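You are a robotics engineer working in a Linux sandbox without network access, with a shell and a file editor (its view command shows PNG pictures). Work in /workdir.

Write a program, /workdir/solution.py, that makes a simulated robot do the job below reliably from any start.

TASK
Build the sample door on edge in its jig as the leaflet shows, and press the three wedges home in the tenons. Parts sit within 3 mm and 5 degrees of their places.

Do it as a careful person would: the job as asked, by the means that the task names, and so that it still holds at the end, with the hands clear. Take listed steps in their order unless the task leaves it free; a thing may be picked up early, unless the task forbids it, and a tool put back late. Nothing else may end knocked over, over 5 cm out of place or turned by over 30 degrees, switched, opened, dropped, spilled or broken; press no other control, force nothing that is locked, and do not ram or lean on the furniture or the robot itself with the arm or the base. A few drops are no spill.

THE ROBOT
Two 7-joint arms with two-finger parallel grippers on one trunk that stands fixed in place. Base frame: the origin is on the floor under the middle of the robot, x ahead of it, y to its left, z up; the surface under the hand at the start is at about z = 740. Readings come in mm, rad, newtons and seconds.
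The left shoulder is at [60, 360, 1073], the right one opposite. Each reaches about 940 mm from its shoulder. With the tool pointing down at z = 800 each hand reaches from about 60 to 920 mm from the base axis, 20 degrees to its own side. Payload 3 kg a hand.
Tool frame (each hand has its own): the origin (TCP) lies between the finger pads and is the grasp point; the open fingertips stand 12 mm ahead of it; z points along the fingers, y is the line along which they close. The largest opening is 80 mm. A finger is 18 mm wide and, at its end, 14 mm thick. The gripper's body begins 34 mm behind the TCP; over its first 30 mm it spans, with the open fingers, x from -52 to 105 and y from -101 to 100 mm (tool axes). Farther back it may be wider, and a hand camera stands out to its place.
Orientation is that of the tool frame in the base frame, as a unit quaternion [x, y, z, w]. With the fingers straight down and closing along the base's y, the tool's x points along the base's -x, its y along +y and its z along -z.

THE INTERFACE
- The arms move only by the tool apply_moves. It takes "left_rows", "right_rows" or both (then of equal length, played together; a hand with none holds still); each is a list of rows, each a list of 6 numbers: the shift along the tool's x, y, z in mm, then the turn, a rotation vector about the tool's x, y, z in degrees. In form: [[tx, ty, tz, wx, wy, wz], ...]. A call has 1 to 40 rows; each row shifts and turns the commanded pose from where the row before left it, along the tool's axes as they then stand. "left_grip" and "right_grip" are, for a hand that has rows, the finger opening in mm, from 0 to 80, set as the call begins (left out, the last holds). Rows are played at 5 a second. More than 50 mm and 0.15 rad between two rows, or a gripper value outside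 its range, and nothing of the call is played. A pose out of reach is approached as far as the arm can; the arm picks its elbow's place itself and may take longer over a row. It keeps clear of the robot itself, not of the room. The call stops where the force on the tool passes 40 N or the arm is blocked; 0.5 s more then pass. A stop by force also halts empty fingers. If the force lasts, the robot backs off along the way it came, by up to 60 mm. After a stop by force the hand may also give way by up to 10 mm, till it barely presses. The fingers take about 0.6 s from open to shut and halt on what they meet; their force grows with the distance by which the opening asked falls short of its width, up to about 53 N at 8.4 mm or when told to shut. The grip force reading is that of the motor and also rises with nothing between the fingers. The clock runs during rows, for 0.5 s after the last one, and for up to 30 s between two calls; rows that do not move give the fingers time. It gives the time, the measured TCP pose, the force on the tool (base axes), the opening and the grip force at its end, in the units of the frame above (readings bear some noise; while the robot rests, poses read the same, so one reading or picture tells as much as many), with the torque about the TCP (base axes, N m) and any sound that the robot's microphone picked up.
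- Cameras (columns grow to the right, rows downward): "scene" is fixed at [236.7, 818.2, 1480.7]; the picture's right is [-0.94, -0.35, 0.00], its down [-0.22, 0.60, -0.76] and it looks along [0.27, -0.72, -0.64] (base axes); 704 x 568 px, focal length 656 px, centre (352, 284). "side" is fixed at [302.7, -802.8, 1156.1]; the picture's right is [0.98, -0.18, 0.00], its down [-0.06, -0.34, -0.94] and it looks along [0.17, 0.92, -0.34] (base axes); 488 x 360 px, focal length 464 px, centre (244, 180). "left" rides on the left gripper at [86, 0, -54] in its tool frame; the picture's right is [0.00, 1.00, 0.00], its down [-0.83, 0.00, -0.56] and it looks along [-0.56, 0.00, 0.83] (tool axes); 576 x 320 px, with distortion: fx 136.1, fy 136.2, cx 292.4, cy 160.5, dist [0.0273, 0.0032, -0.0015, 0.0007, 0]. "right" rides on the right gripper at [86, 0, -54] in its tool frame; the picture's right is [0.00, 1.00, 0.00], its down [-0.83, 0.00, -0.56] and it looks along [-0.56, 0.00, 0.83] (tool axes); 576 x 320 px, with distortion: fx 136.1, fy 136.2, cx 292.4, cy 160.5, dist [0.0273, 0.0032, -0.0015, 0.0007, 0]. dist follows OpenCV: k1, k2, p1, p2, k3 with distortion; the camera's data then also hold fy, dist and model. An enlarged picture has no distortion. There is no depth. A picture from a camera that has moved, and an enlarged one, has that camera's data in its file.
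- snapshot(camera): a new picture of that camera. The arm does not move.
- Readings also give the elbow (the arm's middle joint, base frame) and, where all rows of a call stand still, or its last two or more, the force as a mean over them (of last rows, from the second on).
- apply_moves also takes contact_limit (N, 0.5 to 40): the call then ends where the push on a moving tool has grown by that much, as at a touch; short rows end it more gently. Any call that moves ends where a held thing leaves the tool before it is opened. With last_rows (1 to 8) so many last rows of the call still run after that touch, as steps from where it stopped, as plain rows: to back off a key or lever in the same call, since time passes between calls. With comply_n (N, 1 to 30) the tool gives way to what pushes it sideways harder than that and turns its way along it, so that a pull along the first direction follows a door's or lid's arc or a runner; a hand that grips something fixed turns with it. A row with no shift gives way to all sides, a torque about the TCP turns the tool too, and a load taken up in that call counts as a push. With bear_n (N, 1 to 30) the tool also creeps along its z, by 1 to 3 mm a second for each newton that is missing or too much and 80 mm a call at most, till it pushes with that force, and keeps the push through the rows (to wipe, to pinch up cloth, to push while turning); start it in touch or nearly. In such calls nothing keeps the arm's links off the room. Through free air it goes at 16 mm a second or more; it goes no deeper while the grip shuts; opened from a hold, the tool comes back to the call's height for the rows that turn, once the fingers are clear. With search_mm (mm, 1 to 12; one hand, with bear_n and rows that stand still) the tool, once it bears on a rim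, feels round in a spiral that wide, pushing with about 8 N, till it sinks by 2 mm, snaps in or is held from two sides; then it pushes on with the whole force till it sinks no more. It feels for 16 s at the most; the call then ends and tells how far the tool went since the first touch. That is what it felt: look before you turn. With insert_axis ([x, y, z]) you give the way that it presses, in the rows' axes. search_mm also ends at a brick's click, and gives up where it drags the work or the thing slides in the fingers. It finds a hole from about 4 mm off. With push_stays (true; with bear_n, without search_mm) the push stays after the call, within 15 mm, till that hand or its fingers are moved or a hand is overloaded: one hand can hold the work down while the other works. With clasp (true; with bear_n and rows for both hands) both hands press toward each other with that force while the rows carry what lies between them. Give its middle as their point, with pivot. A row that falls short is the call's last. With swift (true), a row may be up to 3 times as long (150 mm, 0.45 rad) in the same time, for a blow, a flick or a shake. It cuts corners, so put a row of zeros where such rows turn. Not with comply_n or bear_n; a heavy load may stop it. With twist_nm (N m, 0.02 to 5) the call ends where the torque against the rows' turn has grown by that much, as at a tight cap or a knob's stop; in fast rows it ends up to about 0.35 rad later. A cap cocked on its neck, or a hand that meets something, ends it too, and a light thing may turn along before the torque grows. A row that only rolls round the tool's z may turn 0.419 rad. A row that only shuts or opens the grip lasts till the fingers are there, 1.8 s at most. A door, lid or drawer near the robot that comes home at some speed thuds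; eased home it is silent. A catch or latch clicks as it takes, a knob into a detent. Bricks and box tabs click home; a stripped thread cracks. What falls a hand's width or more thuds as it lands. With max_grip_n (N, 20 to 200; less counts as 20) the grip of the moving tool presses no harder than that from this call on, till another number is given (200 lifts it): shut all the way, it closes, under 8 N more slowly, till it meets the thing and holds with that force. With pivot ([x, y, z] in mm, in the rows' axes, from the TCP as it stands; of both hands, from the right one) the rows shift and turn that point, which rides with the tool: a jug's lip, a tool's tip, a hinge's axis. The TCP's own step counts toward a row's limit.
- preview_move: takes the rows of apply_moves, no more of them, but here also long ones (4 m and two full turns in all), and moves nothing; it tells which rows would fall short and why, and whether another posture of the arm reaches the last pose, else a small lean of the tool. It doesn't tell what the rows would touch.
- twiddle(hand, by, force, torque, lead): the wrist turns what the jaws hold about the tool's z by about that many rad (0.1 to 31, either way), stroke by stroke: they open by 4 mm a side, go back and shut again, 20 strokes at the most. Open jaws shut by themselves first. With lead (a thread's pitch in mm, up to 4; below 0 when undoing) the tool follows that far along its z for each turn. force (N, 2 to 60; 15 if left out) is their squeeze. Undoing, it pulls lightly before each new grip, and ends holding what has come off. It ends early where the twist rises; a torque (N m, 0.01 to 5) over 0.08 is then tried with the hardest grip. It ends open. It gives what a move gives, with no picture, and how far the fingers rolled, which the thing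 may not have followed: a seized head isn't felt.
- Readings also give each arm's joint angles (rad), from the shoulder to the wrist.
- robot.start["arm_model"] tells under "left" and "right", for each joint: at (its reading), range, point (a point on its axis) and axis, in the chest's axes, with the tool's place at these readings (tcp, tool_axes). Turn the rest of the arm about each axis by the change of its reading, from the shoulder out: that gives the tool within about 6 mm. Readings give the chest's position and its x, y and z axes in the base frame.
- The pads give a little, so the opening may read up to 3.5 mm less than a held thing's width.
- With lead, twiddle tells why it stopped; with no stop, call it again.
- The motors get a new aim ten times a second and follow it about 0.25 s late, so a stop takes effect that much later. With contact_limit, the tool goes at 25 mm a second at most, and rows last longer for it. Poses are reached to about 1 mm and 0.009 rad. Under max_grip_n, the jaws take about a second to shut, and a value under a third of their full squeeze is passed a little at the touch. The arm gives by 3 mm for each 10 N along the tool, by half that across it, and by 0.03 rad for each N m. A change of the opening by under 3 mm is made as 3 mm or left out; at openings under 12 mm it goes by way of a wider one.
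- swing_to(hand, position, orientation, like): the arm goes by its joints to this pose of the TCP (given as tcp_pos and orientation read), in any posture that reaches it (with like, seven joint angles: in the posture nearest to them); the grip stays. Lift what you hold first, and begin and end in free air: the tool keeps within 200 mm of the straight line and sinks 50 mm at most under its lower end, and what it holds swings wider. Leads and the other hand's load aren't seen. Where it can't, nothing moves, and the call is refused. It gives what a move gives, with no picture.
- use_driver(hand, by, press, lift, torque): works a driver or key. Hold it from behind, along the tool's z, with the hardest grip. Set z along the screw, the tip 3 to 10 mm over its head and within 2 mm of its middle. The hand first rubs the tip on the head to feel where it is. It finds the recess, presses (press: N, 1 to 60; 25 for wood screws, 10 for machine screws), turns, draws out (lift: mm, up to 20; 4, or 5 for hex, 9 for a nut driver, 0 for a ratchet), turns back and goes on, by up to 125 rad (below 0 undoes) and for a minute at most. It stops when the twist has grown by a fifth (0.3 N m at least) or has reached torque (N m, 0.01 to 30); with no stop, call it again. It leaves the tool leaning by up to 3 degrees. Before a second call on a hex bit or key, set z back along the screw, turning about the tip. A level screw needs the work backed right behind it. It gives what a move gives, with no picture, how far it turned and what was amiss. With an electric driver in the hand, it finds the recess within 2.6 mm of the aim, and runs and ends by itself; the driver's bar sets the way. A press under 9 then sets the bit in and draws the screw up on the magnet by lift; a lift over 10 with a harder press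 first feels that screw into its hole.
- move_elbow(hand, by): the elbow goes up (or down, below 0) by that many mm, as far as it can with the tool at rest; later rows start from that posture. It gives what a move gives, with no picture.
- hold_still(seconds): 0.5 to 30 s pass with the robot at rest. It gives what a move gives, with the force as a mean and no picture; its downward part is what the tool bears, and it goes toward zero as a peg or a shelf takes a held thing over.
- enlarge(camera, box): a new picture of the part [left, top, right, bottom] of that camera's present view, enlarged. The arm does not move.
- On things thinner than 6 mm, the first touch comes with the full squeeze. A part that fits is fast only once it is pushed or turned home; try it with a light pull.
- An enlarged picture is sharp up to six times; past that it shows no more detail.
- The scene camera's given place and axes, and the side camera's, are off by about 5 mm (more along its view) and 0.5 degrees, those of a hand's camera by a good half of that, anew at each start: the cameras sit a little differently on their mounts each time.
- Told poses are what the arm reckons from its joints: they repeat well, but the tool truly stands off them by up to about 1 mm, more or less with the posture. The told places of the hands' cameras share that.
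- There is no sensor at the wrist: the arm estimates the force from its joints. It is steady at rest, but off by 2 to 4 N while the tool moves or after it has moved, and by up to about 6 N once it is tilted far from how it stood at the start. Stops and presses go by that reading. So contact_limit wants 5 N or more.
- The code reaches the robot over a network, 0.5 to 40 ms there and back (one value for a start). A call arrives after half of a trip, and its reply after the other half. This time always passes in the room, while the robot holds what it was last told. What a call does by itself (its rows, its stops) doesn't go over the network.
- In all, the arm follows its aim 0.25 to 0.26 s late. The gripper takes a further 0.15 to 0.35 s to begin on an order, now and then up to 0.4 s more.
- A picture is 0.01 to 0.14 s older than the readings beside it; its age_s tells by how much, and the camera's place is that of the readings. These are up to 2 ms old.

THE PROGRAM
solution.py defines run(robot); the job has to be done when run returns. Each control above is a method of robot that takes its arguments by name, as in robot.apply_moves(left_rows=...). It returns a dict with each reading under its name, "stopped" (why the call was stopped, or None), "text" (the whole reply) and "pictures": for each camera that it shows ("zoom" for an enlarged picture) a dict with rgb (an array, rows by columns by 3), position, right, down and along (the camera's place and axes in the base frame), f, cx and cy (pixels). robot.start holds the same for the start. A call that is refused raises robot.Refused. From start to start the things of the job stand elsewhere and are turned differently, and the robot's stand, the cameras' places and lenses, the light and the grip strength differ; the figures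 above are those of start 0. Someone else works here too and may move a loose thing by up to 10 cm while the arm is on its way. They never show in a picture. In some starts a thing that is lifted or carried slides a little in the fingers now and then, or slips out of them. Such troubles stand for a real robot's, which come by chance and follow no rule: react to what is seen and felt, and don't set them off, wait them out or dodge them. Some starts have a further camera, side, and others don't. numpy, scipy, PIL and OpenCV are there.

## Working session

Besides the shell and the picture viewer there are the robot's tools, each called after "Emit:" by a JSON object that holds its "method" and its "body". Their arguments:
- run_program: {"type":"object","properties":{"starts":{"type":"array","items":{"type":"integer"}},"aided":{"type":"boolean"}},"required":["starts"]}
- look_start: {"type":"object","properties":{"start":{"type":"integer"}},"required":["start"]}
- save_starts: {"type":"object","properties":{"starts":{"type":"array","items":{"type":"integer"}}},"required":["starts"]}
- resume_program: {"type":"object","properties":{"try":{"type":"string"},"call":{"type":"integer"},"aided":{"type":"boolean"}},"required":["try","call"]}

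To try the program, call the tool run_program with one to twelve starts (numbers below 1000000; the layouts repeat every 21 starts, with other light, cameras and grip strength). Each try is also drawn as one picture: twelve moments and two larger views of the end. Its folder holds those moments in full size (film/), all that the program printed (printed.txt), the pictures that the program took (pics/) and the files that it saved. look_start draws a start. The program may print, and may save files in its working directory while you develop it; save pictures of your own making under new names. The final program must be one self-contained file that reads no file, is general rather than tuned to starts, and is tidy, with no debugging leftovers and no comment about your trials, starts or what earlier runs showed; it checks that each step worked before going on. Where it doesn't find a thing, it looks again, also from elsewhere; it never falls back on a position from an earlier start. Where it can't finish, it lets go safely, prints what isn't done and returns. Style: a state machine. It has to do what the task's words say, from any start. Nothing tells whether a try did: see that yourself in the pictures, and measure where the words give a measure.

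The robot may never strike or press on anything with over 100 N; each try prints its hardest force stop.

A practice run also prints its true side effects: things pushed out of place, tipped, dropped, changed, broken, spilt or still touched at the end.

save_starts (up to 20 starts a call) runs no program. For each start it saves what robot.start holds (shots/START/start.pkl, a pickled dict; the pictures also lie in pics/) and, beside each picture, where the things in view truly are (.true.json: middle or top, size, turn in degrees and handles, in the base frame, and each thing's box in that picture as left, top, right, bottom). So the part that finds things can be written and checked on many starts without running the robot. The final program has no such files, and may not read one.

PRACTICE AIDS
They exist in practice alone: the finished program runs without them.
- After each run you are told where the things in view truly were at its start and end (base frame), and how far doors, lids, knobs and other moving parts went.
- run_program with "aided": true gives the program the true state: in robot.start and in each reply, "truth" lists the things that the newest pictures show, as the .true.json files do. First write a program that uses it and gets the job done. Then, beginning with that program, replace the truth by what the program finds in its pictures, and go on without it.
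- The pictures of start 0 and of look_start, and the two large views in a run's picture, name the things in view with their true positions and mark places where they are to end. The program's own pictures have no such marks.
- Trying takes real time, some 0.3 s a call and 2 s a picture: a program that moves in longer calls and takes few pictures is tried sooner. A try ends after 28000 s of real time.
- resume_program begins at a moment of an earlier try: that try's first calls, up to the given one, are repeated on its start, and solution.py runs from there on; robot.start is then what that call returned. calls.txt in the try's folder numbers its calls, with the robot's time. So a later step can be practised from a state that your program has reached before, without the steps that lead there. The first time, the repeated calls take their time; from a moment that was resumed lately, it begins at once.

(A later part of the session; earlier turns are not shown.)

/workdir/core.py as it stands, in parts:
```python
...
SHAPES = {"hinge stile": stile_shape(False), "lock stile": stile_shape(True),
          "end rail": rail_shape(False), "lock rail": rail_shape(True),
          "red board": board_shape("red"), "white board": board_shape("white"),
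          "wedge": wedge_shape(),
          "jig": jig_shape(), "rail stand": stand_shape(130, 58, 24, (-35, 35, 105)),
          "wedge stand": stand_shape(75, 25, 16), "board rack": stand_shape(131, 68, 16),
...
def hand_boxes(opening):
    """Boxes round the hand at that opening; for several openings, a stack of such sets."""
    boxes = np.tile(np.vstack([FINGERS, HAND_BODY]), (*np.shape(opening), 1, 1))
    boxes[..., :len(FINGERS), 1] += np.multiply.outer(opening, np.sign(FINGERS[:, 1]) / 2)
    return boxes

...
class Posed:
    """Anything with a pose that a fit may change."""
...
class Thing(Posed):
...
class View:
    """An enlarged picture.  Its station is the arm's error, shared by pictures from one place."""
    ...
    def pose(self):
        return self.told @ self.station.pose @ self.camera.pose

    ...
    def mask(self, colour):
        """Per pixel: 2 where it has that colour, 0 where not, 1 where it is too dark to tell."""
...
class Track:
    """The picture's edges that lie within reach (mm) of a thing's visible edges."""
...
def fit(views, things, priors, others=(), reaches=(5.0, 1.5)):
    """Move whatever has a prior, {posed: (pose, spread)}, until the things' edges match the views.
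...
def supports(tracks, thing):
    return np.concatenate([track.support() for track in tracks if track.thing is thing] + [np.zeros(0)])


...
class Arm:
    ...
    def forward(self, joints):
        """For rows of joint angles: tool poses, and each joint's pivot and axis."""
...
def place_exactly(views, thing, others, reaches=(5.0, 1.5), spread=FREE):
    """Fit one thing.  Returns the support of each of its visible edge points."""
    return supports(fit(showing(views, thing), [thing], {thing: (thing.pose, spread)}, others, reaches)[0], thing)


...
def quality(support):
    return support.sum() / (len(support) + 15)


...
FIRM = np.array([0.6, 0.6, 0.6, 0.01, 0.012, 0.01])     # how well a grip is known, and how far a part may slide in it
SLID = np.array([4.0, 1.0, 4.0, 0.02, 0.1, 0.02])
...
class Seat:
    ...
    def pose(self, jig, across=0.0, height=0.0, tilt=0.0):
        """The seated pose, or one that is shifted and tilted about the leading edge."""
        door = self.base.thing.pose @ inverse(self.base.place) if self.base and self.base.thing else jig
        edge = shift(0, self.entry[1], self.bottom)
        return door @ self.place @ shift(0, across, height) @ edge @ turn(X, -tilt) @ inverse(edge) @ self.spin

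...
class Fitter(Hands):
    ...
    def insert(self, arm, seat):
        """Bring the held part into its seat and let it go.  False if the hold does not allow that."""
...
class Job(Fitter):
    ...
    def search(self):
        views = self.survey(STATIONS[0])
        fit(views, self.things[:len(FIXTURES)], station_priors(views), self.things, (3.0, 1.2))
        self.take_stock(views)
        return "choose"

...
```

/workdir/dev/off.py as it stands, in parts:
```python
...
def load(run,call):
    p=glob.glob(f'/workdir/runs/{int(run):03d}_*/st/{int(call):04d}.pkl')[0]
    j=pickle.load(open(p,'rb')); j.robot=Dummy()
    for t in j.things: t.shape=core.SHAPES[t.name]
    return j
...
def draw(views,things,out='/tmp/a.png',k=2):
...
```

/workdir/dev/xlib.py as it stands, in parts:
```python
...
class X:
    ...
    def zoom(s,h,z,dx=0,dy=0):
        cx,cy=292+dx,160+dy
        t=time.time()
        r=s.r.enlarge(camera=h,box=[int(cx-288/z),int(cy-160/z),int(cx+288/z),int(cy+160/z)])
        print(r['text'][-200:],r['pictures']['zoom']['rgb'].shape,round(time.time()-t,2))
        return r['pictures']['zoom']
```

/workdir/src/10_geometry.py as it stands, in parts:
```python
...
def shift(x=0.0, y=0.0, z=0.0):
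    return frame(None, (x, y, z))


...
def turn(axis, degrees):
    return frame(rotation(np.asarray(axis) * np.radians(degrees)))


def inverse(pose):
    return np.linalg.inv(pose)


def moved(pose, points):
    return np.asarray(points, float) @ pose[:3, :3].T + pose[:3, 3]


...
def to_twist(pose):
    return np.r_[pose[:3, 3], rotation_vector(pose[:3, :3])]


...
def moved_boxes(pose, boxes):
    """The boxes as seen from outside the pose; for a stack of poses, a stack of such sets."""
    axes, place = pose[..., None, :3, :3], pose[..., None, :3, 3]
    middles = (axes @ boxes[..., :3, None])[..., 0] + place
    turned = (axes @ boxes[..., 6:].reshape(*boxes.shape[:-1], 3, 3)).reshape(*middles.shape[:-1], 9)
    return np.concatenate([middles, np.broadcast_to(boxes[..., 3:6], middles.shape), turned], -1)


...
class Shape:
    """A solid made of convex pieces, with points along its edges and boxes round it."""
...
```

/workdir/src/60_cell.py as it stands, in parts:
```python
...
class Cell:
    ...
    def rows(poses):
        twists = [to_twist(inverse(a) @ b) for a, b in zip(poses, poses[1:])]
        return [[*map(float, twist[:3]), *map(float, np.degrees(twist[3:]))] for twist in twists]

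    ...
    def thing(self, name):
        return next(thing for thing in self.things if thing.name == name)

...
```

```bash
cd /workdir && cat > /tmp/t.py <<'F'
import sys,re; sys.path.insert(0,'/workdir/dev')
from off import *
j=load(18,46)
S={'left':[],'right':[]}
for f in glob.glob('/workdir/runs/*/quiet.txt'):
    for l in open(f):
        m=re.search(r'travel (\w+) .*joints \[(.*)\] planned \[(.*)\]',l)
        if m: S[m[1]].append(np.array(m[2].split()+m[3].split(),float))
for arm in j.arms:
    a=np.unique(np.array(S[arm.name]),axis=0); q,p=a[:,:7],a[:,7:]
    print(arm.name,len(q),'rms',np.sqrt(((q-p)**2).mean(0)))
    now,piv,ax=arm.forward(q)
    J=np.concatenate([np.cross(ax,now[:,None,:3,3]-piv)/300,ax],2)
    n=np.array([np.linalg.svd(x.T)[2][-1] for x in J]); n*=np.sign(n[:,2:3])
    e=piv[:,3]; 
    for k in np.random.default_rng(0).choice(len(q),25): print(q[k],p[k][[0,2,4]],'elbow',e[k].round(),arm.forward(p[k])[1][0,3].round(), now[k,:3,3].round())
    d=np.linalg.norm(e-arm.forward(p)[1][:,3],axis=1); print(np.percentile(d,[50,75,90,99]))
print(j.arms[0].low,j.arms[0].high)
F
OMP_NUM_THREADS=1 python3 /tmp/t.py
```

```text
left 141 rms [0.3  0.08 0.31 0.02 0.21 0.07 0.15]
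[ 0.46  0.68  0.51  1.84 -1.8   0.42  0.51] [ 1.54 -0.69 -0.54] elbow [ 270.  211. 1274.] [ 120.  100. 1261.] [ 465. -214.  875.]
[ 0.21 -0.55  0.11  2.5  -0.03  0.94  0.32] [0.16 0.15 0.  ] elbow [ -35.  371. 1385.] [ -37.  363. 1385.] [ 469.  231. 1140.]
[ 0.09  0.4   0.69  1.75 -0.29  1.11 -0.7 ] [ 0.41  0.32 -0.12] elbow [ 236.  291. 1339.] [ 211.  266. 1347.] [ 551.  -47. 1025.]
[-0.19  0.49  0.28  1.99  0.71  1.38  0.13] [-0.01  0.08  0.78] elbow [ 279.  379. 1315.] [ 279.  356. 1316.] [542. 186. 900.]
[-0.15  0.64  0.21  1.85  0.21  0.72  1.23] [-0.02  0.07  0.33] elbow [ 313.  381. 1278.] [ 312.  359. 1280.] [690. 301. 821.]
[-0.6   0.61  0.84  2.14  0.27  0.83 -1.37] [0.07 0.15 0.71] elbow [ 281.  437. 1301.] [ 262.  334. 1328.] [554. 160. 858.]
[-0.45  0.38  0.35  2.16  0.88  1.37 -0.95] [-0.1  -0.02  0.96] elbow [ 242.  417. 1338.] [ 247.  380. 1340.] [534. 254. 923.]
[-0.79 -1.07  0.31  2.71  0.27  1.48 -0.66] [-0.17 -0.14 -0.12] elbow [ -91.  172. 1294.] [-165.  333. 1308.] [ 300.  449. 1133.]
[-0.3   0.36  0.2   2.16  0.91  1.4  -0.97] [-0.1  -0.02  0.96] elbow [ 243.  400. 1340.] [ 247.  380. 1340.] [532. 252. 923.]
[ 0.39  0.28  0.15  1.82 -0.05  1.04 -1.53] [ 0.3   0.25 -0.08] elbow [ 208.  286. 1354.] [ 211.  292. 1355.] [ 603.   44. 1026.]
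[ 0.21  0.68  0.24  1.75 -0.23  0.74 -0.99] [ 0.28  0.17 -0.16] elbow [ 311.  286. 1269.] [ 306.  275. 1270.] [664.  85. 831.]
[ 0.57  0.18  0.62  2.42 -1.47  1.24  0.79] [ 0.64  0.54 -1.46] elbow [ 137.  254. 1372.] [ 133.  252. 1373.] [381. -20. 944.]
[ 0.08  0.73  0.25  1.2  -0.17  1.23 -0.72] [ 0.18  0.1  -0.07] elbow [ 328.  318. 1255.] [ 322.  304. 1259.] [784. 177. 998.]
[ 0.18  0.52  0.97  2.14 -1.52  1.14 -1.37] [ 0.65  0.44 -1.35] elbow [ 242.  258. 1324.] [ 178.  226. 1346.] [ 418. -110.  918.]
[ 0.72  0.7   0.31  1.51 -0.65  1.03  0.28] [ 0.71  0.33 -0.67] elbow [ 241.  167. 1264.] [ 242.  168. 1265.] [ 508. -195.  910.]
[ 0.33  0.24  0.58  2.14  0.36  0.09 -0.46] [0.4  0.5  0.44] elbow [ 180.  271. 1364.] [ 176.  268. 1364.] [ 498. -154. 1052.]
[ 0.21 -0.55  0.11  2.5  -0.03  0.94  0.32] [0.16 0.15 0.  ] elbow [ -35.  371. 1385.] [ -37.  363. 1385.] [ 469.  231. 1140.]
[ 0.13  0.71  0.18  1.23 -0.12  1.22 -0.74] [ 0.18  0.1  -0.07] elbow [ 323.  311. 1260.] [ 320.  304. 1262.] [778. 174. 994.]
[ 0.14  0.71  0.38  1.73 -0.35  0.78  0.96] [ 0.31  0.19 -0.17] elbow [ 317.  293. 1263.] [ 302.  266. 1271.] [649.  53. 833.]
[ 0.63  0.15  0.1   2.31 -0.05  0.14 -2.64] [ 0.39  0.32 -0.2 ] elbow [ 159.  278. 1373.] [ 168.  288. 1373.] [517. -54. 995.]
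[-0.18  0.73  0.46  1.71 -0.43  0.8  -1.19] [ 0.14  0.09 -0.08] elbow [ 328.  372. 1259.] [ 313.  317. 1275.] [714. 210. 840.]
[ 0.39  0.35  0.16  1.79 -0.18  0.81 -0.93] [ 0.32  0.23 -0.21] elbow [ 226.  278. 1342.] [ 231.  284. 1341.] [ 650.   21. 1021.]
[ 0.28 -0.24  0.45  2.46  0.13  0.9  -0.06] [0.39 0.35 0.1 ] elbow [  47.  326. 1398.] [  52.  333. 1399.] [ 395.   56. 1017.]
[-1.19 -0.49  1.86  1.99  0.52  0.81  0.09] [ 0.43  0.36 -0.25] elbow [  70.  173. 1341.] [ 168.  278. 1370.] [ 517.  -73. 1040.]
[-0.09 -1.04 -0.2   2.72 -0.17  1.45 -0.16] [-0.17 -0.14 -0.12] elbow [-172.  356. 1303.] [-165.  333. 1308.] [ 298.  451. 1132.]
[ 16.4   37.4   80.02 183.25]
right 192 rms [0.39 0.13 0.39 0.01 0.19 0.08 0.14]
[ 0.83  0.46 -0.41  1.58  0.19  1.16 -1.2 ] [ 0.3   0.22 -0.09] elbow [ 224. -229. 1323.] [ 250. -282. 1327.] [ 653.  -43. 1028.]
[ 0.44  0.55  0.4   2.08 -0.02  0.15 -0.46] [0.47 0.38 0.07] elbow [ 254. -233. 1303.] [ 251. -228. 1303.] [495. 137. 871.]
[ 0.3   0.35  0.39  1.76  0.43  0.78 -1.23] [0.34 0.35 0.46] elbow [ 223. -277. 1344.] [ 219. -274. 1345.] [ 586.  101. 1065.]
[ 0.09  0.1  -0.15  2.04  1.02  1.17  0.12] [-0.04 -0.01  1.01] elbow [ 173. -362. 1379.] [ 170. -365. 1381.] [ 640. -261. 1084.]
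[0.14 0.17 0.07 2.4  0.89 1.07 0.76] [0.09 0.12 0.88] elbow [ 192. -335. 1371.] [ 196. -338. 1369.] [ 461. -162.  898.]
[-0.29 -1.01 -0.05  2.72 -0.04  1.43 -0.32] [-0.17 -0.14 -0.12] elbow [-156. -300. 1311.] [-165. -333. 1308.] [ 300. -450. 1132.]
[-0.18 -1.02 -0.13  2.72 -0.11  1.44 -0.24] [-0.17 -0.14 -0.12] elbow [-165. -330. 1308.] [-165. -333. 1308.] [ 299. -449. 1132.]
[-0.44 -1.02  0.06  2.73  0.05  1.43 -0.42] [-0.17 -0.14 -0.12] elbow [-143. -259. 1309.] [-165. -333. 1308.] [ 298. -449. 1130.]
[-0.01 -1.04 -0.25  2.72 -0.22  1.46 -0.12] [-0.17 -0.14 -0.12] elbow [-172. -378. 1302.] [-165. -333. 1308.] [ 299. -450. 1128.]
[ 0.71  0.43  0.19  1.77 -0.39  0.81 -0.44] [ 0.57  0.35 -0.49] elbow [ 205. -214. 1327.] [ 219. -224. 1324.] [515. 152. 981.]
[ 0.47  0.08  0.08  2.34 -0.14  0.47  0.32] [ 0.29  0.26 -0.16] elbow [ 152. -306. 1382.] [ 154. -310. 1382.] [538. -69. 969.]
[ 0.97  0.27 -0.34  2.52  0.25  0.37 -1.18] [ 0.31  0.25 -0.19] elbow [ 173. -244. 1357.] [ 207. -291. 1356.] [ 444. -103.  823.]
[ 0.27  0.32 -0.24  1.83  0.55  1.81  0.85] [0.02 0.04 0.49] elbow [ 234. -332. 1348.] [ 235. -353. 1349.] [ 526. -228. 1023.]
[ 0.41 -1.19 -0.52  2.69 -0.48  1.58  0.19] [-0.17 -0.14 -0.12] elbow [-169. -504. 1257.] [-165. -333. 1308.] [ 302. -452. 1131.]
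[ 1.31  0.35 -0.31  2.38  0.26  0.44 -0.95] [ 0.52  0.4  -0.32] elbow [ 131. -190. 1343.] [ 202. -241. 1342.] [344.  54. 822.]
[ 0.56  0.31  0.44  2.15 -0.7   0.81  0.45] [ 0.57  0.42 -0.68] elbow [ 183. -241. 1351.] [ 183. -241. 1351.] [403.  87. 909.]
[ 0.44  0.21  0.05  1.96 -0.33  0.99 -1.42] [ 0.29  0.22 -0.37] elbow [ 191. -294. 1365.] [ 196. -301. 1364.] [ 607. -114. 1013.]
[ 0.35  0.03  0.21  2.32 -0.13  0.53  0.31] [ 0.29  0.27 -0.12] elbow [ 139. -313. 1387.] [ 139. -313. 1387.] [538. -64. 999.]
[ 0.37 -0.01  0.07  2.45 -0.06  0.44  0.14] [ 0.23  0.21 -0.05] elbow [ 131. -326. 1390.] [ 131. -326. 1390.] [ 538. -135.  973.]
[ 1.08  0.27 -0.43  1.99  0.19  0.64 -0.15] [ 0.37  0.31 -0.11] elbow [ 164. -238. 1358.] [ 197. -280. 1358.] [ 570.   43. 1011.]
[ 0.11  0.24 -0.18  2.22  0.8   1.09  0.54] [-0.06 -0.    0.76] elbow [ 214. -358. 1361.] [ 215. -369. 1361.] [ 559. -296.  914.]
[ 0.71  0.43  0.19  1.77 -0.39  0.81 -0.44] [ 0.57  0.35 -0.49] elbow [ 205. -214. 1327.] [ 219. -224. 1324.] [515. 152. 981.]
[ 0.5   0.08 -0.32  2.32 -0.07  0.48 -1.33] [ 0.1   0.08 -0.12] elbow [ 163. -333. 1382.] [ 166. -343. 1382.] [ 618. -261.  979.]
[-0.59 -0.1   0.64  2.32  0.08  0.9  -1.05] [0.03 0.02 0.  ] elbow [ 116. -338. 1394.] [ 117. -357. 1395.] [ 557. -331. 1014.]
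[ 0.2   0.54  0.48  2.09 -0.65  0.54 -0.41] [ 0.44  0.24 -0.43] elbow [ 273. -278. 1307.] [ 250. -249. 1314.] [520.  17. 834.]
[ 16.71  45.06  77.17 224.76]
[-2.86 -1.73 -2.86  0.1  -2.86 -0.58 -3.65] [2.86 1.73 2.86 3.04 2.86 3.12 2.08]
```

```bash
cd /workdir && grep -c enlarge runs/018_start0/calls.txt; ls runs/018_start0/pics | head -5; ls runs/018_start0/pics | wc -l; cat runs/018_start0/pics/005_zoom.json | head -c 700; echo; python3 - <<'F'
import json,glob
calls=[l.split() for l in open('/workdir/runs/018_start0/calls.txt') if l[0].isdigit()]
print(calls[:3])
z=sorted(glob.glob('/workdir/runs/018_start0/pics/*zoom.json')); print(len(z), sum(c[-1]=='enlarge' for c in calls), z[:3],z[-1])
F
```

```text
347
000_left.json
000_left.png
000_right.json
000_right.png
000_scene.json
702

[['1', '1.0', 's', 'apply_moves'], ['2', '2.5', 's', 'apply_moves'], ['3', '4.5', 's', 'apply_moves']]
347 347 ['/workdir/runs/018_start0/pics/006_zoom.json', '/workdir/runs/018_start0/pics/007_zoom.json', '/workdir/runs/018_start0/pics/008_zoom.json'] /workdir/runs/018_start0/pics/879_zoom.jsoncat: runs/018_start0/pics/005_zoom.json: No such file or directory
```

```bash
cd /workdir && cat > dev/gripset.py <<'F'
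# builds data/grips.pkl: in-hand views of run 018 with the grips
import sys,re,os; sys.path.insert(0,'/workdir/dev')
from off import *
out=[]
for d in ('018_start0','018_start5','018_start13'):
    R=f'/workdir/runs/{d}'
    calls=[l.split() for l in open(R+'/calls.txt') if l[0].isdigit()]
    en=[int(c[0]) for c in calls if c[-1]=='enlarge']; z=dict(zip(en,sorted(glob.glob(R+'/pics/*zoom.json'))))
    st={int(os.path.basename(p)[:4]):p for p in sorted(glob.glob(R+'/st/*.pkl'),reverse=True)}
    def ld(c):
        j=pickle.load(open(st[c],'rb'))
        for t in j.things: t.shape=core.SHAPES[t.name]
        return j
    for l in open(R+'/log.txt'):
        m=re.match(r'\[(\d+) .*\] grip (.*) q (\S+) .* opening (\S+) ',l)
        if not m: continue
        n=int(m[1]); name=m[2]
        if name=='wedge' and n not in (425,429,560,564,585,590,599): continue
        if name=='wedge':
            j=ld(max(c for c in st if c<n and c in(414,549,576))); arm=j.task.arm; grip=inverse(j.task.grasp.holds); th=j.task.thing
        else:
            c=max(c for c in st if c<=n); j=ld(c); arm=next((a for a in j.arms if a.held),None)
            if arm is None: print('skip',d,n); continue
            grip=arm.grip; th=arm.held
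        views=[]; k=n
        while k in z:
            p=json.load(open(z[k])); p['rgb']=cv2.imread(z[k][:-4]+'png')[...,::-1].copy(); views.append(p); k-=1
        v=View(views[0],arm.camera,Posed(),None); tool=v.told@inverse(arm.mount)
        bl=np.delete(moved_boxes(tool,hand_boxes(float(m[4])+1)),[11,12],0)
        out.append(dict(tag=f'{d[4:]}:{n}',name=name,pics=views,camera=arm.camera,blockers=bl,tool=tool,grip=grip,q=float(m[3]),opening=float(m[4])))
pickle.dump(out,open('/workdir/data/grips.pkl','wb')); print(len(out))
F
OMP_NUM_THREADS=1 python3 dev/gripset.py; cat > /tmp/t.py <<'F'
import sys; sys.path.insert(0,'/workdir/dev')
from off import *
G=pickle.load(open('/workdir/data/grips.pkl','rb'))
ims=[]
for g in G:
    if g['tag'] not in ('start0:425','start0:429','start0:560','start13:347'): continue
    views=[View(p,g['camera'],Posed(),g['blockers']) for p in g['pics']]
    t=Thing(g['name'],SHAPES[g['name']],g['tool']@g['grip'])
    s=place_exactly(views,t,[],(3.,1.5,1.),FIRM); print(g['tag'],len(views),quality(s),len(s),to_twist(inverse(g['tool'])@t.pose@inverse(g['grip']))*[1,1,1,57,57,57])
    v=max(views,key=lambda v:Track(v,t,[],1.).count)
    draw([v],[t],'/tmp/a.png',1); im=cv2.imread('/tmp/a.png'); m=v.mask(t.shape.colour)
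    ims.append(np.hstack([np.clip(im*1.5,0,255).astype(np.uint8),np.dstack([m*120]*3).astype(np.uint8)]))
cv2.imwrite('/tmp/a.png',np.vstack(ims))
F
OMP_NUM_THREADS=1 python3 /tmp/t.py
```

```text
Traceback (most recent call last):
  File "/workdir/dev/gripset.py", line 20, in <module>
    j=ld(max(c for c in st if c<n and c in(414,549,576))); arm=j.task.arm; grip=inverse(j.task.grasp.holds); th=j.task.thing
                                                               ^^^^^^^^^^
AttributeError: 'Seat' object has no attribute 'arm'
Traceback (most recent call last):
  File "/tmp/t.py", line 3, in <module>
    G=pickle.load(open('/workdir/data/grips.pkl','rb'))
                  ~~~~^^^^^^^^^^^^^^^^^^^^^^^^^^^^^^^^
FileNotFoundError: [Errno 2] No such file or directory: '/workdir/data/grips.pkl'
```

View /tmp/a.png

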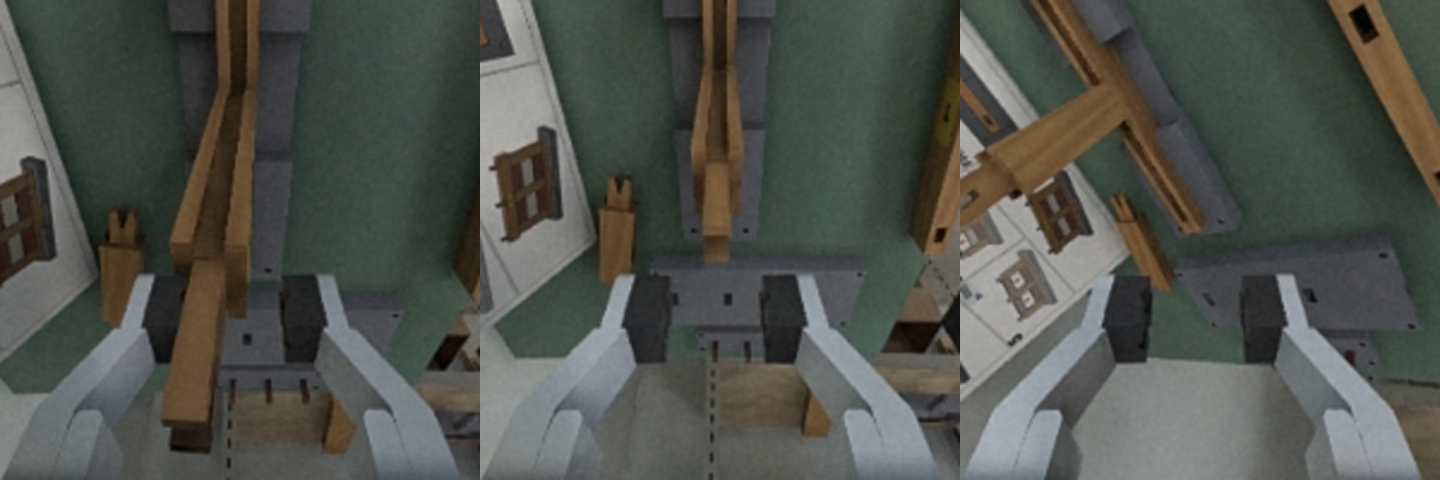

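```bash
cd /workdir && sed -i "s|j=ld(max(c for c in st if c<n and c in(414,549,576)));|c=max(c for c in (414,549,576) if c<n); st[c]=R+f'/st/{c:04d}fetch.pkl'; j=ld(c);|" dev/gripset.py && OMP_NUM_THREADS=1 python3 dev/gripset.py && OMP_NUM_THREADS=1 python3 /tmp/t.py
```

```text
71
start0:425 1 0.4336501117476438 37 [ 0.05  0.24  0.03 -0.11  0.03  0.05]
start0:429 2 0.5001943706721398 38 [ 0.04  0.17  0.04 -0.11  0.03  0.04]
start0:560 1 0.43974463084946724 37 [-0.01  0.23  0.   -0.09 -0.07  0.04]
start13:347 2 0.35717295158396223 119 [ 0.01  0.61 -0.03  0.35 -0.09 -0.02]
```

View /tmp/a.png

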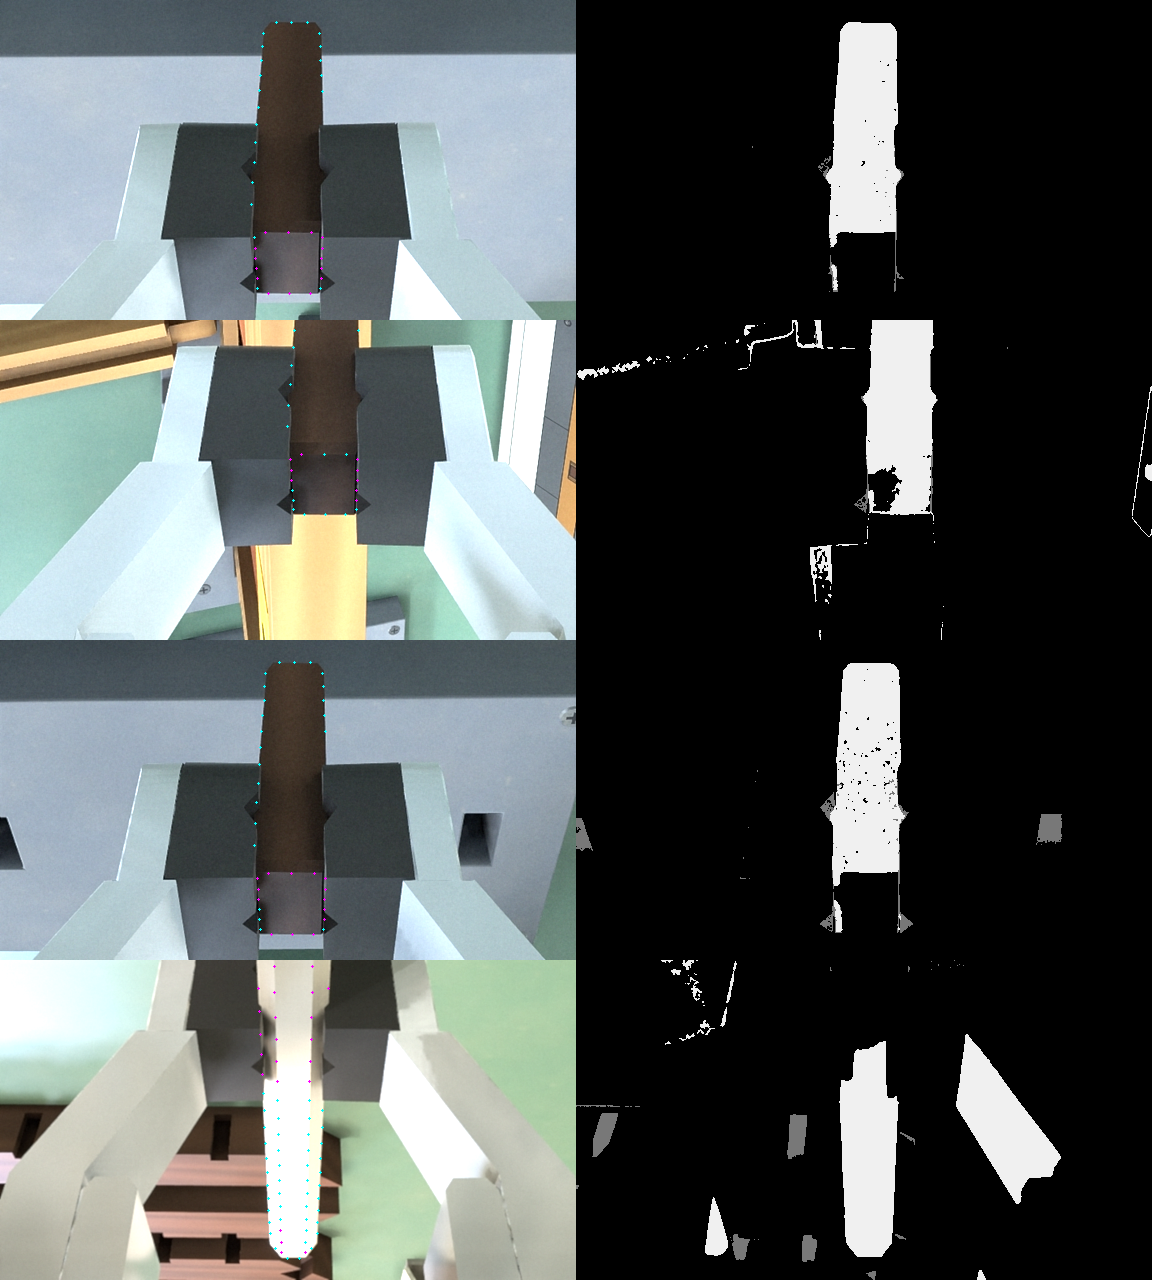

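```bash
cd /workdir && cat > /tmp/t.py <<'F'
import sys; sys.path.insert(0,'/workdir/dev')
from off import *
import functools
G=pickle.load(open('/workdir/data/grips.pkl','rb'))
@functools.cache
def fine(name):
    s=SHAPES[name]; return Shape(s.pieces,None,s.boxes,spacing=2.0)
ow=Track.weigh_outline
Track.weigh_outline=lambda s: ow(s) if s.thing.shape.colour else None
def trial(views,name,tool,grip,slide,spread,reaches=(5.,2.,1.)):
    x,z,a=slide
    sp=np.abs(np.kron(np.eye(2),grip[:3,:3].T))@spread
    t=Thing(name,fine(name),tool@shift(x,0,z)@turn(Y,a)@grip)
    tr=fit(views,[t],{t:(t.pose,sp)},(),reaches)[0]
    s=supports(tr,t)
    cross=[]
    for k in tr:
        cross.append(np.abs(k.normal[:,1])>0.7)
    cross=np.concatenate(cross+[np.zeros(0,bool)])
    return t,s,cross
for g in G[::2]+[g for g in G if g['name']=='wedge']:
    bl=np.delete(moved_boxes(g['tool'],hand_boxes(g['opening']-1.5)),[11,12],0)
    views=[View(p,g['camera'],Posed(),bl) for p in g['pics']]
    t0=time.time()
    t,s,c=trial(views,g['name'],g['tool'],g['grip'],(0,0,0),FIRM); dt=time.time()-t0
    alt=[]
    for sl in itertools.product((-8,0,8),(0,8),(-12,0,12)):
        u,s2,c2=trial(views,g['name'],g['tool'],g['grip'],sl,SLID)
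        d=np.linalg.norm(moved(u.pose,t.shape.corners)-moved(t.pose,t.shape.corners),axis=1).max()
        alt.append(((s2-.4).sum(),d,s2.mean(),s2[c2].mean() if c2.any() else 0,c2.sum()))
    near=max([a for a in alt if a[1]<2],default=(0,)*5); far=max([a for a in alt if a[1]>=2],default=(0,)*5)
    print(f"{g['tag']:12s}{g['name']:12s} {dt:.2f}s n {len(s)} mean {s.mean():.2f} cross {c.sum()} {s[c].mean() if c.any() else 0:.2f} ev {(s-.4).sum():.1f} | near {np.round(near,2)} far {np.round(far,2)}")
F
OMP_NUM_THREADS=1 python3 /tmp/t.py
```

```text
start0:70   hinge stile  0.05s n 461 mean 0.84 cross 8 0.74 ev 201.1 | near [201.63   0.12   0.84   0.73   8.  ] far [199.43   2.48   0.83   0.45   8.  ]
start0:96   end rail     0.02s n 239 mean 0.87 cross 78 0.76 ev 111.6 | near [111.58   0.08   0.87   0.76  78.  ] far [41.02  4.65  0.59  0.29 60.  ]
start0:123  end rail     0.01s n 148 mean 0.78 cross 10 0.71 ev 56.9 | near [57.5   1.54  0.78  0.71 10.  ] far [57.98  2.73  0.81  0.74 10.  ]
start0:166  lock rail    0.03s n 492 mean 0.85 cross 48 0.75 ev 223.7 | near [221.9    0.11   0.85   0.75  48.  ] far [184.55   4.02   0.8    0.5   40.  ]
start0:192  end rail     0.01s n 127 mean 0.93 cross 27 0.96 ev 67.7 | near [68.02  0.44  0.94  0.97 27.  ] far [57.54 12.6   0.9   0.92 10.  ]
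start0:218  end rail     0.02s n 462 mean 0.86 cross 14 0.80 ev 211.8 | near [214.28   0.84   0.86   0.8   14.  ] far [216.11   3.08   0.84   0.51  20.  ]
start0:243  red board    0.02s n 262 mean 0.78 cross 8 0.57 ev 100.4 | near [90.    1.8   0.75  0.75  4.  ] far [100.45   2.12   0.78   0.48   8.  ]
start0:270  red board    0.02s n 265 mean 0.76 cross 8 0.52 ev 94.4 | near [94.92  0.7   0.76  0.54  8.  ] far [78.42  3.06  0.7   0.06  8.  ]
start0:295  white board  0.02s n 270 mean 0.80 cross 8 0.42 ev 108.2 | near [108.63   1.6    0.8    0.4    8.  ] far [108.61   2.03   0.8    0.5    8.  ]
start0:320  white board  0.02s n 264 mean 0.79 cross 8 0.34 ev 103.2 | near [106.99   1.67   0.8    0.6    6.  ] far [97.48  3.18  0.78  0.02  8.  ]
start0:348  red board    0.02s n 262 mean 0.71 cross 8 0.49 ev 82.4 | near [92.54  1.18  0.75  0.37  8.  ] far [86.97  4.5   0.72  0.27  8.  ]
start0:375  red board    0.02s n 270 mean 0.78 cross 8 0.34 ev 103.4 | near [107.8    1.07   0.8    0.45   8.  ] far [101.5    2.35   0.77   0.49   8.  ]
start0:405  lock stile   0.03s n 191 mean 0.92 cross 8 0.81 ev 98.7 | near [99.88  0.12  0.92  0.81  8.  ] far [96.47  2.65  0.89  0.47  8.  ]
start0:429  wedge        0.01s n 23 mean 0.87 cross 9 0.76 ev 10.8 | near [11.17  0.5   0.89  0.78  9.  ] far [12.78  7.09  0.7   0.38  9.  ]
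start0:564  wedge        0.01s n 25 mean 0.89 cross 9 0.75 ev 12.4 | near [12.49  0.26  0.9   0.76  9.  ] far [13.    6.53  0.69  0.34  9.  ]
start0:590  wedge        0.01s n 25 mean 0.85 cross 9 0.64 ev 11.3 | near [13.83  0.63  0.91  0.77  9.  ] far [15.67 10.46  0.82  0.58  9.  ]
start5:81   end rail     0.01s n 100 mean 0.82 cross 38 0.75 ev 42.2 | near [42.86  0.94  0.83  0.75 38.  ] far [33.47  4.43  0.76  0.7  38.  ]
start5:169  hinge stile  0.02s n 206 mean 0.86 cross 52 0.79 ev 95.2 | near [95.9   0.47  0.86  0.8  53.  ] far [76.07  7.1   0.88  0.    0.  ]
start5:189  hinge stile  0.02s n 547 mean 0.81 cross 8 0.93 ev 221.7 | near [223.94   0.45   0.81   0.93   8.  ] far [216.64   3.05   0.79   0.31   8.  ]
start5:230  lock rail    0.02s n 482 mean 0.88 cross 44 0.78 ev 231.8 | near [230.59   0.23   0.87   0.79  44.  ] far [202.18   5.76   0.81   0.39  48.  ]
start5:258  end rail     0.01s n 112 mean 0.61 cross 28 0.46 ev 23.2 | near [24.77  0.65  0.62  0.5  28.  ] far [24.93  7.19  0.66  0.68 10.  ]
start5:284  end rail     0.01s n 150 mean 0.84 cross 10 0.76 ev 65.5 | near [65.13  0.98  0.84  0.76 10.  ] far [61.05  2.5   0.78  0.41 20.  ]
start13:87  hinge stile  0.02s n 430 mean 0.81 cross 8 0.60 ev 177.7 | near [180.88   0.66   0.81   0.58   8.  ] far [168.41   5.46   0.79   0.11   8.  ]
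start13:154 lock rail    0.01s n 242 mean 0.81 cross 83 0.66 ev 98.5 | near [99.19  0.11  0.81  0.67 83.  ] far [40.53  3.4   0.56  0.3  83.  ]
start13:183 lock rail    0.02s n 470 mean 0.89 cross 14 0.86 ev 228.7 | near [228.8    0.55   0.89   0.86  14.  ] far [234.04   3.47   0.86   0.57  20.  ]
start13:222 end rail     0.01s n 212 mean 0.85 cross 40 0.75 ev 95.0 | near [94.69  0.4   0.85  0.76 40.  ] far [62.87  2.76  0.71  0.39 44.  ]
start13:249 end rail     0.01s n 128 mean 0.88 cross 28 0.72 ev 62.1 | near [62.76  0.21  0.89  0.73 28.  ] far [51.67 11.55  0.8   0.44 28.  ]
start13:278 end rail     0.02s n 482 mean 0.85 cross 14 0.71 ev 217.3 | near [219.19   0.45   0.85   0.73  14.  ] far [207.21   3.     0.82   0.01  18.  ]
start13:302 red board    0.02s n 260 mean 0.75 cross 8 0.54 ev 90.3 | near [89.49  0.24  0.74  0.53  8.  ] far [90.84  2.06  0.74  0.44  8.  ]
start13:327 red board    0.02s n 266 mean 0.64 cross 8 0.16 ev 63.7 | near [53.99  1.84  0.61  0.01  8.  ] far [86.79  4.47  0.73  0.48  8.  ]
start13:353 white board  0.02s n 271 mean 0.74 cross 8 0.30 ev 91.3 | near [92.42  1.84  0.74  0.26  8.  ] far [87.24  2.73  0.73  0.    6.  ]
start13:379 white board  0.02s n 260 mean 0.69 cross 8 0.20 ev 75.9 | near [75.84  0.95  0.69  0.24  8.  ] far [70.99  3.3   0.69  0.15  8.  ]
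start13:403 red board    0.02s n 266 mean 0.77 cross 8 0.56 ev 98.5 | near [94.98  0.54  0.76  0.54  8.  ] far [93.63  2.12  0.75  0.5   8.  ]
start13:429 red board    0.02s n 274 mean 0.68 cross 8 0.12 ev 78.0 | near [0 0 0 0 0] far [92.06  2.75  0.75  0.48  8.  ]
start13:458 lock stile   0.02s n 177 mean 0.92 cross 8 0.73 ev 92.5 | near [93.32  0.81  0.94  0.96  8.  ] far [86.82  3.76  0.9   0.24  8.  ]
start13:464 lock stile   0.05s n 529 mean 0.92 cross 24 0.93 ev 276.2 | near [277.66   0.29   0.93   0.97  24.  ] far [220.12   7.18   0.82   0.29  24.  ]
start0:425  wedge        0.01s n 25 mean 0.95 cross 9 0.95 ev 13.9 | near [14.07  0.41  0.96  0.96  9.  ] far [14.97 10.35  0.83  0.66  9.  ]
start0:429  wedge        0.01s n 23 mean 0.87 cross 9 0.76 ev 10.8 | near [11.17  0.5   0.89  0.78  9.  ] far [12.78  7.09  0.7   0.38  9.  ]
start0:560  wedge        0.01s n 25 mean 0.95 cross 9 0.93 ev 13.7 | near [13.92  0.26  0.96  0.94  9.  ] far [15.4  10.46  0.84  0.67  9.  ]
start0:564  wedge        0.01s n 25 mean 0.89 cross 9 0.75 ev 12.4 | near [12.49  0.26  0.9   0.76  9.  ] far [13.    6.53  0.69  0.34  9.  ]
start0:585  wedge        0.01s n 27 mean 0.89 cross 9 0.90 ev 13.2 | near [14.05  0.57  0.92  0.98  9.  ] far [14.26 10.39  0.77  0.66  9.  ]
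start0:590  wedge        0.01s n 25 mean 0.85 cross 9 0.64 ev 11.3 | near [13.83  0.63  0.91  0.77  9.  ] far [15.67 10.46  0.82  0.58  9.  ]
start0:599  wedge        0.01s n 27 mean 0.92 cross 9 0.81 ev 14.1 | near [14.26  0.58  0.93  0.85  9.  ] far [16.84 10.27  0.83  0.55  9.  ]
```

```bash
cd /workdir && cat > /tmp/t.py <<'F'
import sys; sys.path.insert(0,'/workdir/dev')
from off import *
import functools
G=pickle.load(open('/workdir/data/grips.pkl','rb'))
@functools.cache
def fine(name):
    s=SHAPES[name]; return Shape(s.pieces,None,s.boxes,spacing=2.0)
ow=Track.weigh_outline
Track.weigh_outline=lambda s: ow(s) if s.thing.shape.colour else None
def trial(views,name,tool,grip,slide,spread,reaches=(5.,2.,1.)):
    x,z,a=slide
    sp=np.abs(np.kron(np.eye(2),grip[:3,:3].T))@spread
    t=Thing(name,fine(name),tool@shift(x,0,z)@turn(Y,a)@grip)
    tr=fit(views,[t],{t:(t.pose,sp)},(),reaches)[0]
    s=supports(tr,t)
    c=np.concatenate([np.abs(k.normal[:,1])>0.7 for k in tr]+[np.zeros(0,bool)])
    return t.pose,s.sum()/(len(s)+3),s[c].sum()/(c.sum()+3)
rng=np.random.default_rng(1); R=[]
for g in G[::3]+[g for g in G if g['name']=='wedge']:
    if g['tag'] in('start13:327','start13:429'): continue
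    bl=np.delete(moved_boxes(g['tool'],hand_boxes(g['opening']-1.5)),[11,12],0)
    views=[View(p,g['camera'],Posed(),bl) for p in g['pics']]
    true=trial(views,g['name'],g['tool'],g['grip'],(0,0,0),FIRM)[0]
    for k in range(4):
        sl=(0,0,0) if k==0 else (rng.uniform(-3,3),rng.uniform(0,8),rng.uniform(-6,6))
        prior=inverse(shift(sl[0],0,sl[1])@turn(Y,sl[2]))@inverse(g['tool'])@true
        c=SHAPES[g['name']].corners; rows=[]
        for n,s in enumerate([(0,0,0)]+list(itertools.product((0,-6,6),(0,6,12),(0,-6,6,-12,12)))):
            p,a,b=trial(views,g['name'],g['tool'],prior,s,SLID if n else FIRM)
            tw=to_twist(inverse(g['tool'])@p@inverse(prior))
            rows.append((a,b,np.linalg.norm(moved(p,c)-moved(true,c),axis=1).max(),*tw[[0,2,4]]))
        R.append((g['tag'],g['name'],sl,np.array(rows)))
pickle.dump(R,open('/tmp/R.pkl','wb'))
F
time OMP_NUM_THREADS=1 python3 /tmp/t.py; cat > /tmp/u.py <<'F'
import pickle,numpy as np,itertools
np.set_printoptions(precision=2,suppress=True,linewidth=200)
R=pickle.load(open('/tmp/R.pkl','rb'))
def run(wc,p0,p1,show=False):
    e0,e1=[],[]
    for tag,name,sl,r in R:
        s=r[:,0]+wc*r[:,1]-p0*(np.arange(len(r))>0)-p1*(np.abs(r[:,3])+np.abs(r[:,4])+np.abs(r[:,5])*57)
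        i=s.argmax(); (e1 if any(sl) else e0).append(r[i,2])
        if show and r[i,2]>2: print(tag,name,np.round(sl,1),r[i],'best',r[r[:,2].argmin()])
    e0,e1=np.array(e0),np.array(e1)
    print(wc,p0,p1,'still: >1',(e0>1).sum(),len(e0),'slid >2',(e1>2).sum(),'>4',(e1>4).sum(),len(e1),np.median(e1).round(2))
for a in itertools.product((.15,.3,.5),(.03,.06),(.002,.005)): run(*a)
run(.3,.05,.003,True)
F
python3 /tmp/u.py
```

```text
0.15 0.03 0.002 still: >1 0 30 slid >2 19 >4 5 90 0.68
0.15 0.03 0.005 still: >1 0 30 slid >2 20 >4 6 90 0.68
0.15 0.06 0.002 still: >1 0 30 slid >2 25 >4 7 90 0.81
0.15 0.06 0.005 still: >1 0 30 slid >2 26 >4 8 90 0.73
0.3 0.03 0.002 still: >1 1 30 slid >2 18 >4 3 90 0.68
0.3 0.03 0.005 still: >1 0 30 slid >2 19 >4 2 90 0.65
0.3 0.06 0.002 still: >1 0 30 slid >2 21 >4 5 90 0.68
0.3 0.06 0.005 still: >1 0 30 slid >2 23 >4 7 90 0.68
0.5 0.03 0.002 still: >1 1 30 slid >2 12 >4 1 90 0.6
0.5 0.03 0.005 still: >1 1 30 slid >2 19 >4 2 90 0.68
0.5 0.06 0.002 still: >1 1 30 slid >2 16 >4 4 90 0.62
0.5 0.06 0.005 still: >1 0 30 slid >2 24 >4 7 90 0.72
start0:243 red board [-2.6  5.1  4.2] [ 0.77  0.4   2.12 -1.25  4.23  0.08] best [ 0.77  0.42  0.32 -2.82  5.29  0.07]
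start0:590 wedge [-3.   2.1 -0.9] [ 0.82  0.57  2.26 -1.08  1.08 -0.03] best [ 0.77  0.49  1.   -3.65  2.58  0.01]
start5:235 lock rail [-0.5  5.3 -0.5] [ 0.84  0.5   5.74 -0.79  0.25  0.01] best [ 0.85  0.56  1.36 -0.83  4.18 -0.  ]
start5:235 lock rail [0.5 6.7 2.7] [ 0.85  0.55  3.83 -0.1   3.42  0.06] best [0.83 0.42 1.37 1.15 7.61 0.04]
start5:235 lock rail [-0.8  3.6 -1.6] [ 0.85  0.56  2.49 -1.11  1.44 -0.02] best [ 0.85  0.57  0.81 -1.05  2.94 -0.02]
start5:284 end rail [-1.1  2.5  0.9] [ 0.81  0.52  2.34 -0.85  0.28  0.02] best [ 0.82  0.58  0.5  -1.31  2.95  0.02]
start5:284 end rail [2.8 6.2 3.5] [0.82 0.58 3.17 2.2  3.45 0.07] best [0.82 0.59 0.99 2.4  5.48 0.07]
start13:92 hinge stile [-0.1  1.7 -4.4] [ 0.77  0.55  2.89  0.09  1.79 -0.06] best [ 0.81  0.49  0.25  0.06  1.66 -0.08]
start13:183 lock rail [ 2.8  3.2 -2.5] [ 0.86  0.62  4.35  0.88  0.04 -0.02] best [ 0.88  0.7   0.95  2.21  2.71 -0.04]
start13:226 end rail [2.1 1.  2.8] [ 0.72  0.55  2.32  1.74 -0.99  0.06] best [0.7  0.56 0.92 2.34 1.75 0.04]
start13:226 end rail [-1.9  3.1 -3.2] [ 0.72  0.55  2.93 -1.97  0.6  -0.05] best [ 0.7   0.56  0.3  -1.64  3.15 -0.06]
start13:226 end rail [2.  3.1 5.7] [0.72 0.55 2.64 1.53 0.86 0.11] best [0.71 0.56 0.08 2.01 3.07 0.1 ]
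start13:278 end rail [0.8 5.5 0.3] [ 0.84  0.5   5.67 -0.53  0.62  0.03] best [0.84 0.6  0.63 0.51 5.97 0.  ]
start13:278 end rail [-1.1  3.2  5.3] [ 0.85  0.62  2.66 -1.87  0.96  0.1 ] best [ 0.85  0.6   0.62 -1.37  2.8   0.09]
start13:278 end rail [-1.8  7.9  3.1] [ 0.85  0.62  3.49 -2.51  4.93  0.07] best [ 0.84  0.6   0.46 -1.89  7.74  0.05]
start13:322 red board [-0.8  5.1 -1.4] [ 0.71  0.42  2.42 -2.87  4.2  -0.03] best [ 0.69  0.07  1.23 -0.29  4.83 -0.01]
start13:322 red board [-0.7  4.  -5.8] [ 0.72  0.39  2.08 -2.38  2.9  -0.1 ] best [ 0.69  0.09  0.52 -0.97  4.32 -0.1 ]
start13:322 red board [-0.   7.8 -2.6] [ 0.71  0.43  2.48 -2.16  6.96 -0.05] best [ 0.71  0.25  0.38  0.07  7.56 -0.04]
start13:353 white board [ 1.5  3.5 -3.5] [ 0.7   0.12  5.15  0.18  0.53 -0.01] best [ 0.72  0.22  0.16  1.51  3.63 -0.06]
start0:429 wedge [-2.8  1.5  2.1] [ 0.74  0.5   3.36 -0.11 -0.08  0.  ] best [ 0.77  0.58  0.05 -2.8   1.5   0.04]
start0:599 wedge [ 2.8  6.  -1.9] [0.85 0.64 6.82 0.25 2.53 0.21] best [ 0.84  0.63  0.18  2.9   6.12 -0.04]
0.3 0.05 0.003 still: >1 0 30 slid >2 21 >4 5 90 0.68
real	1m26.095s
user	1m25.990s
sys	0m0.088s
```

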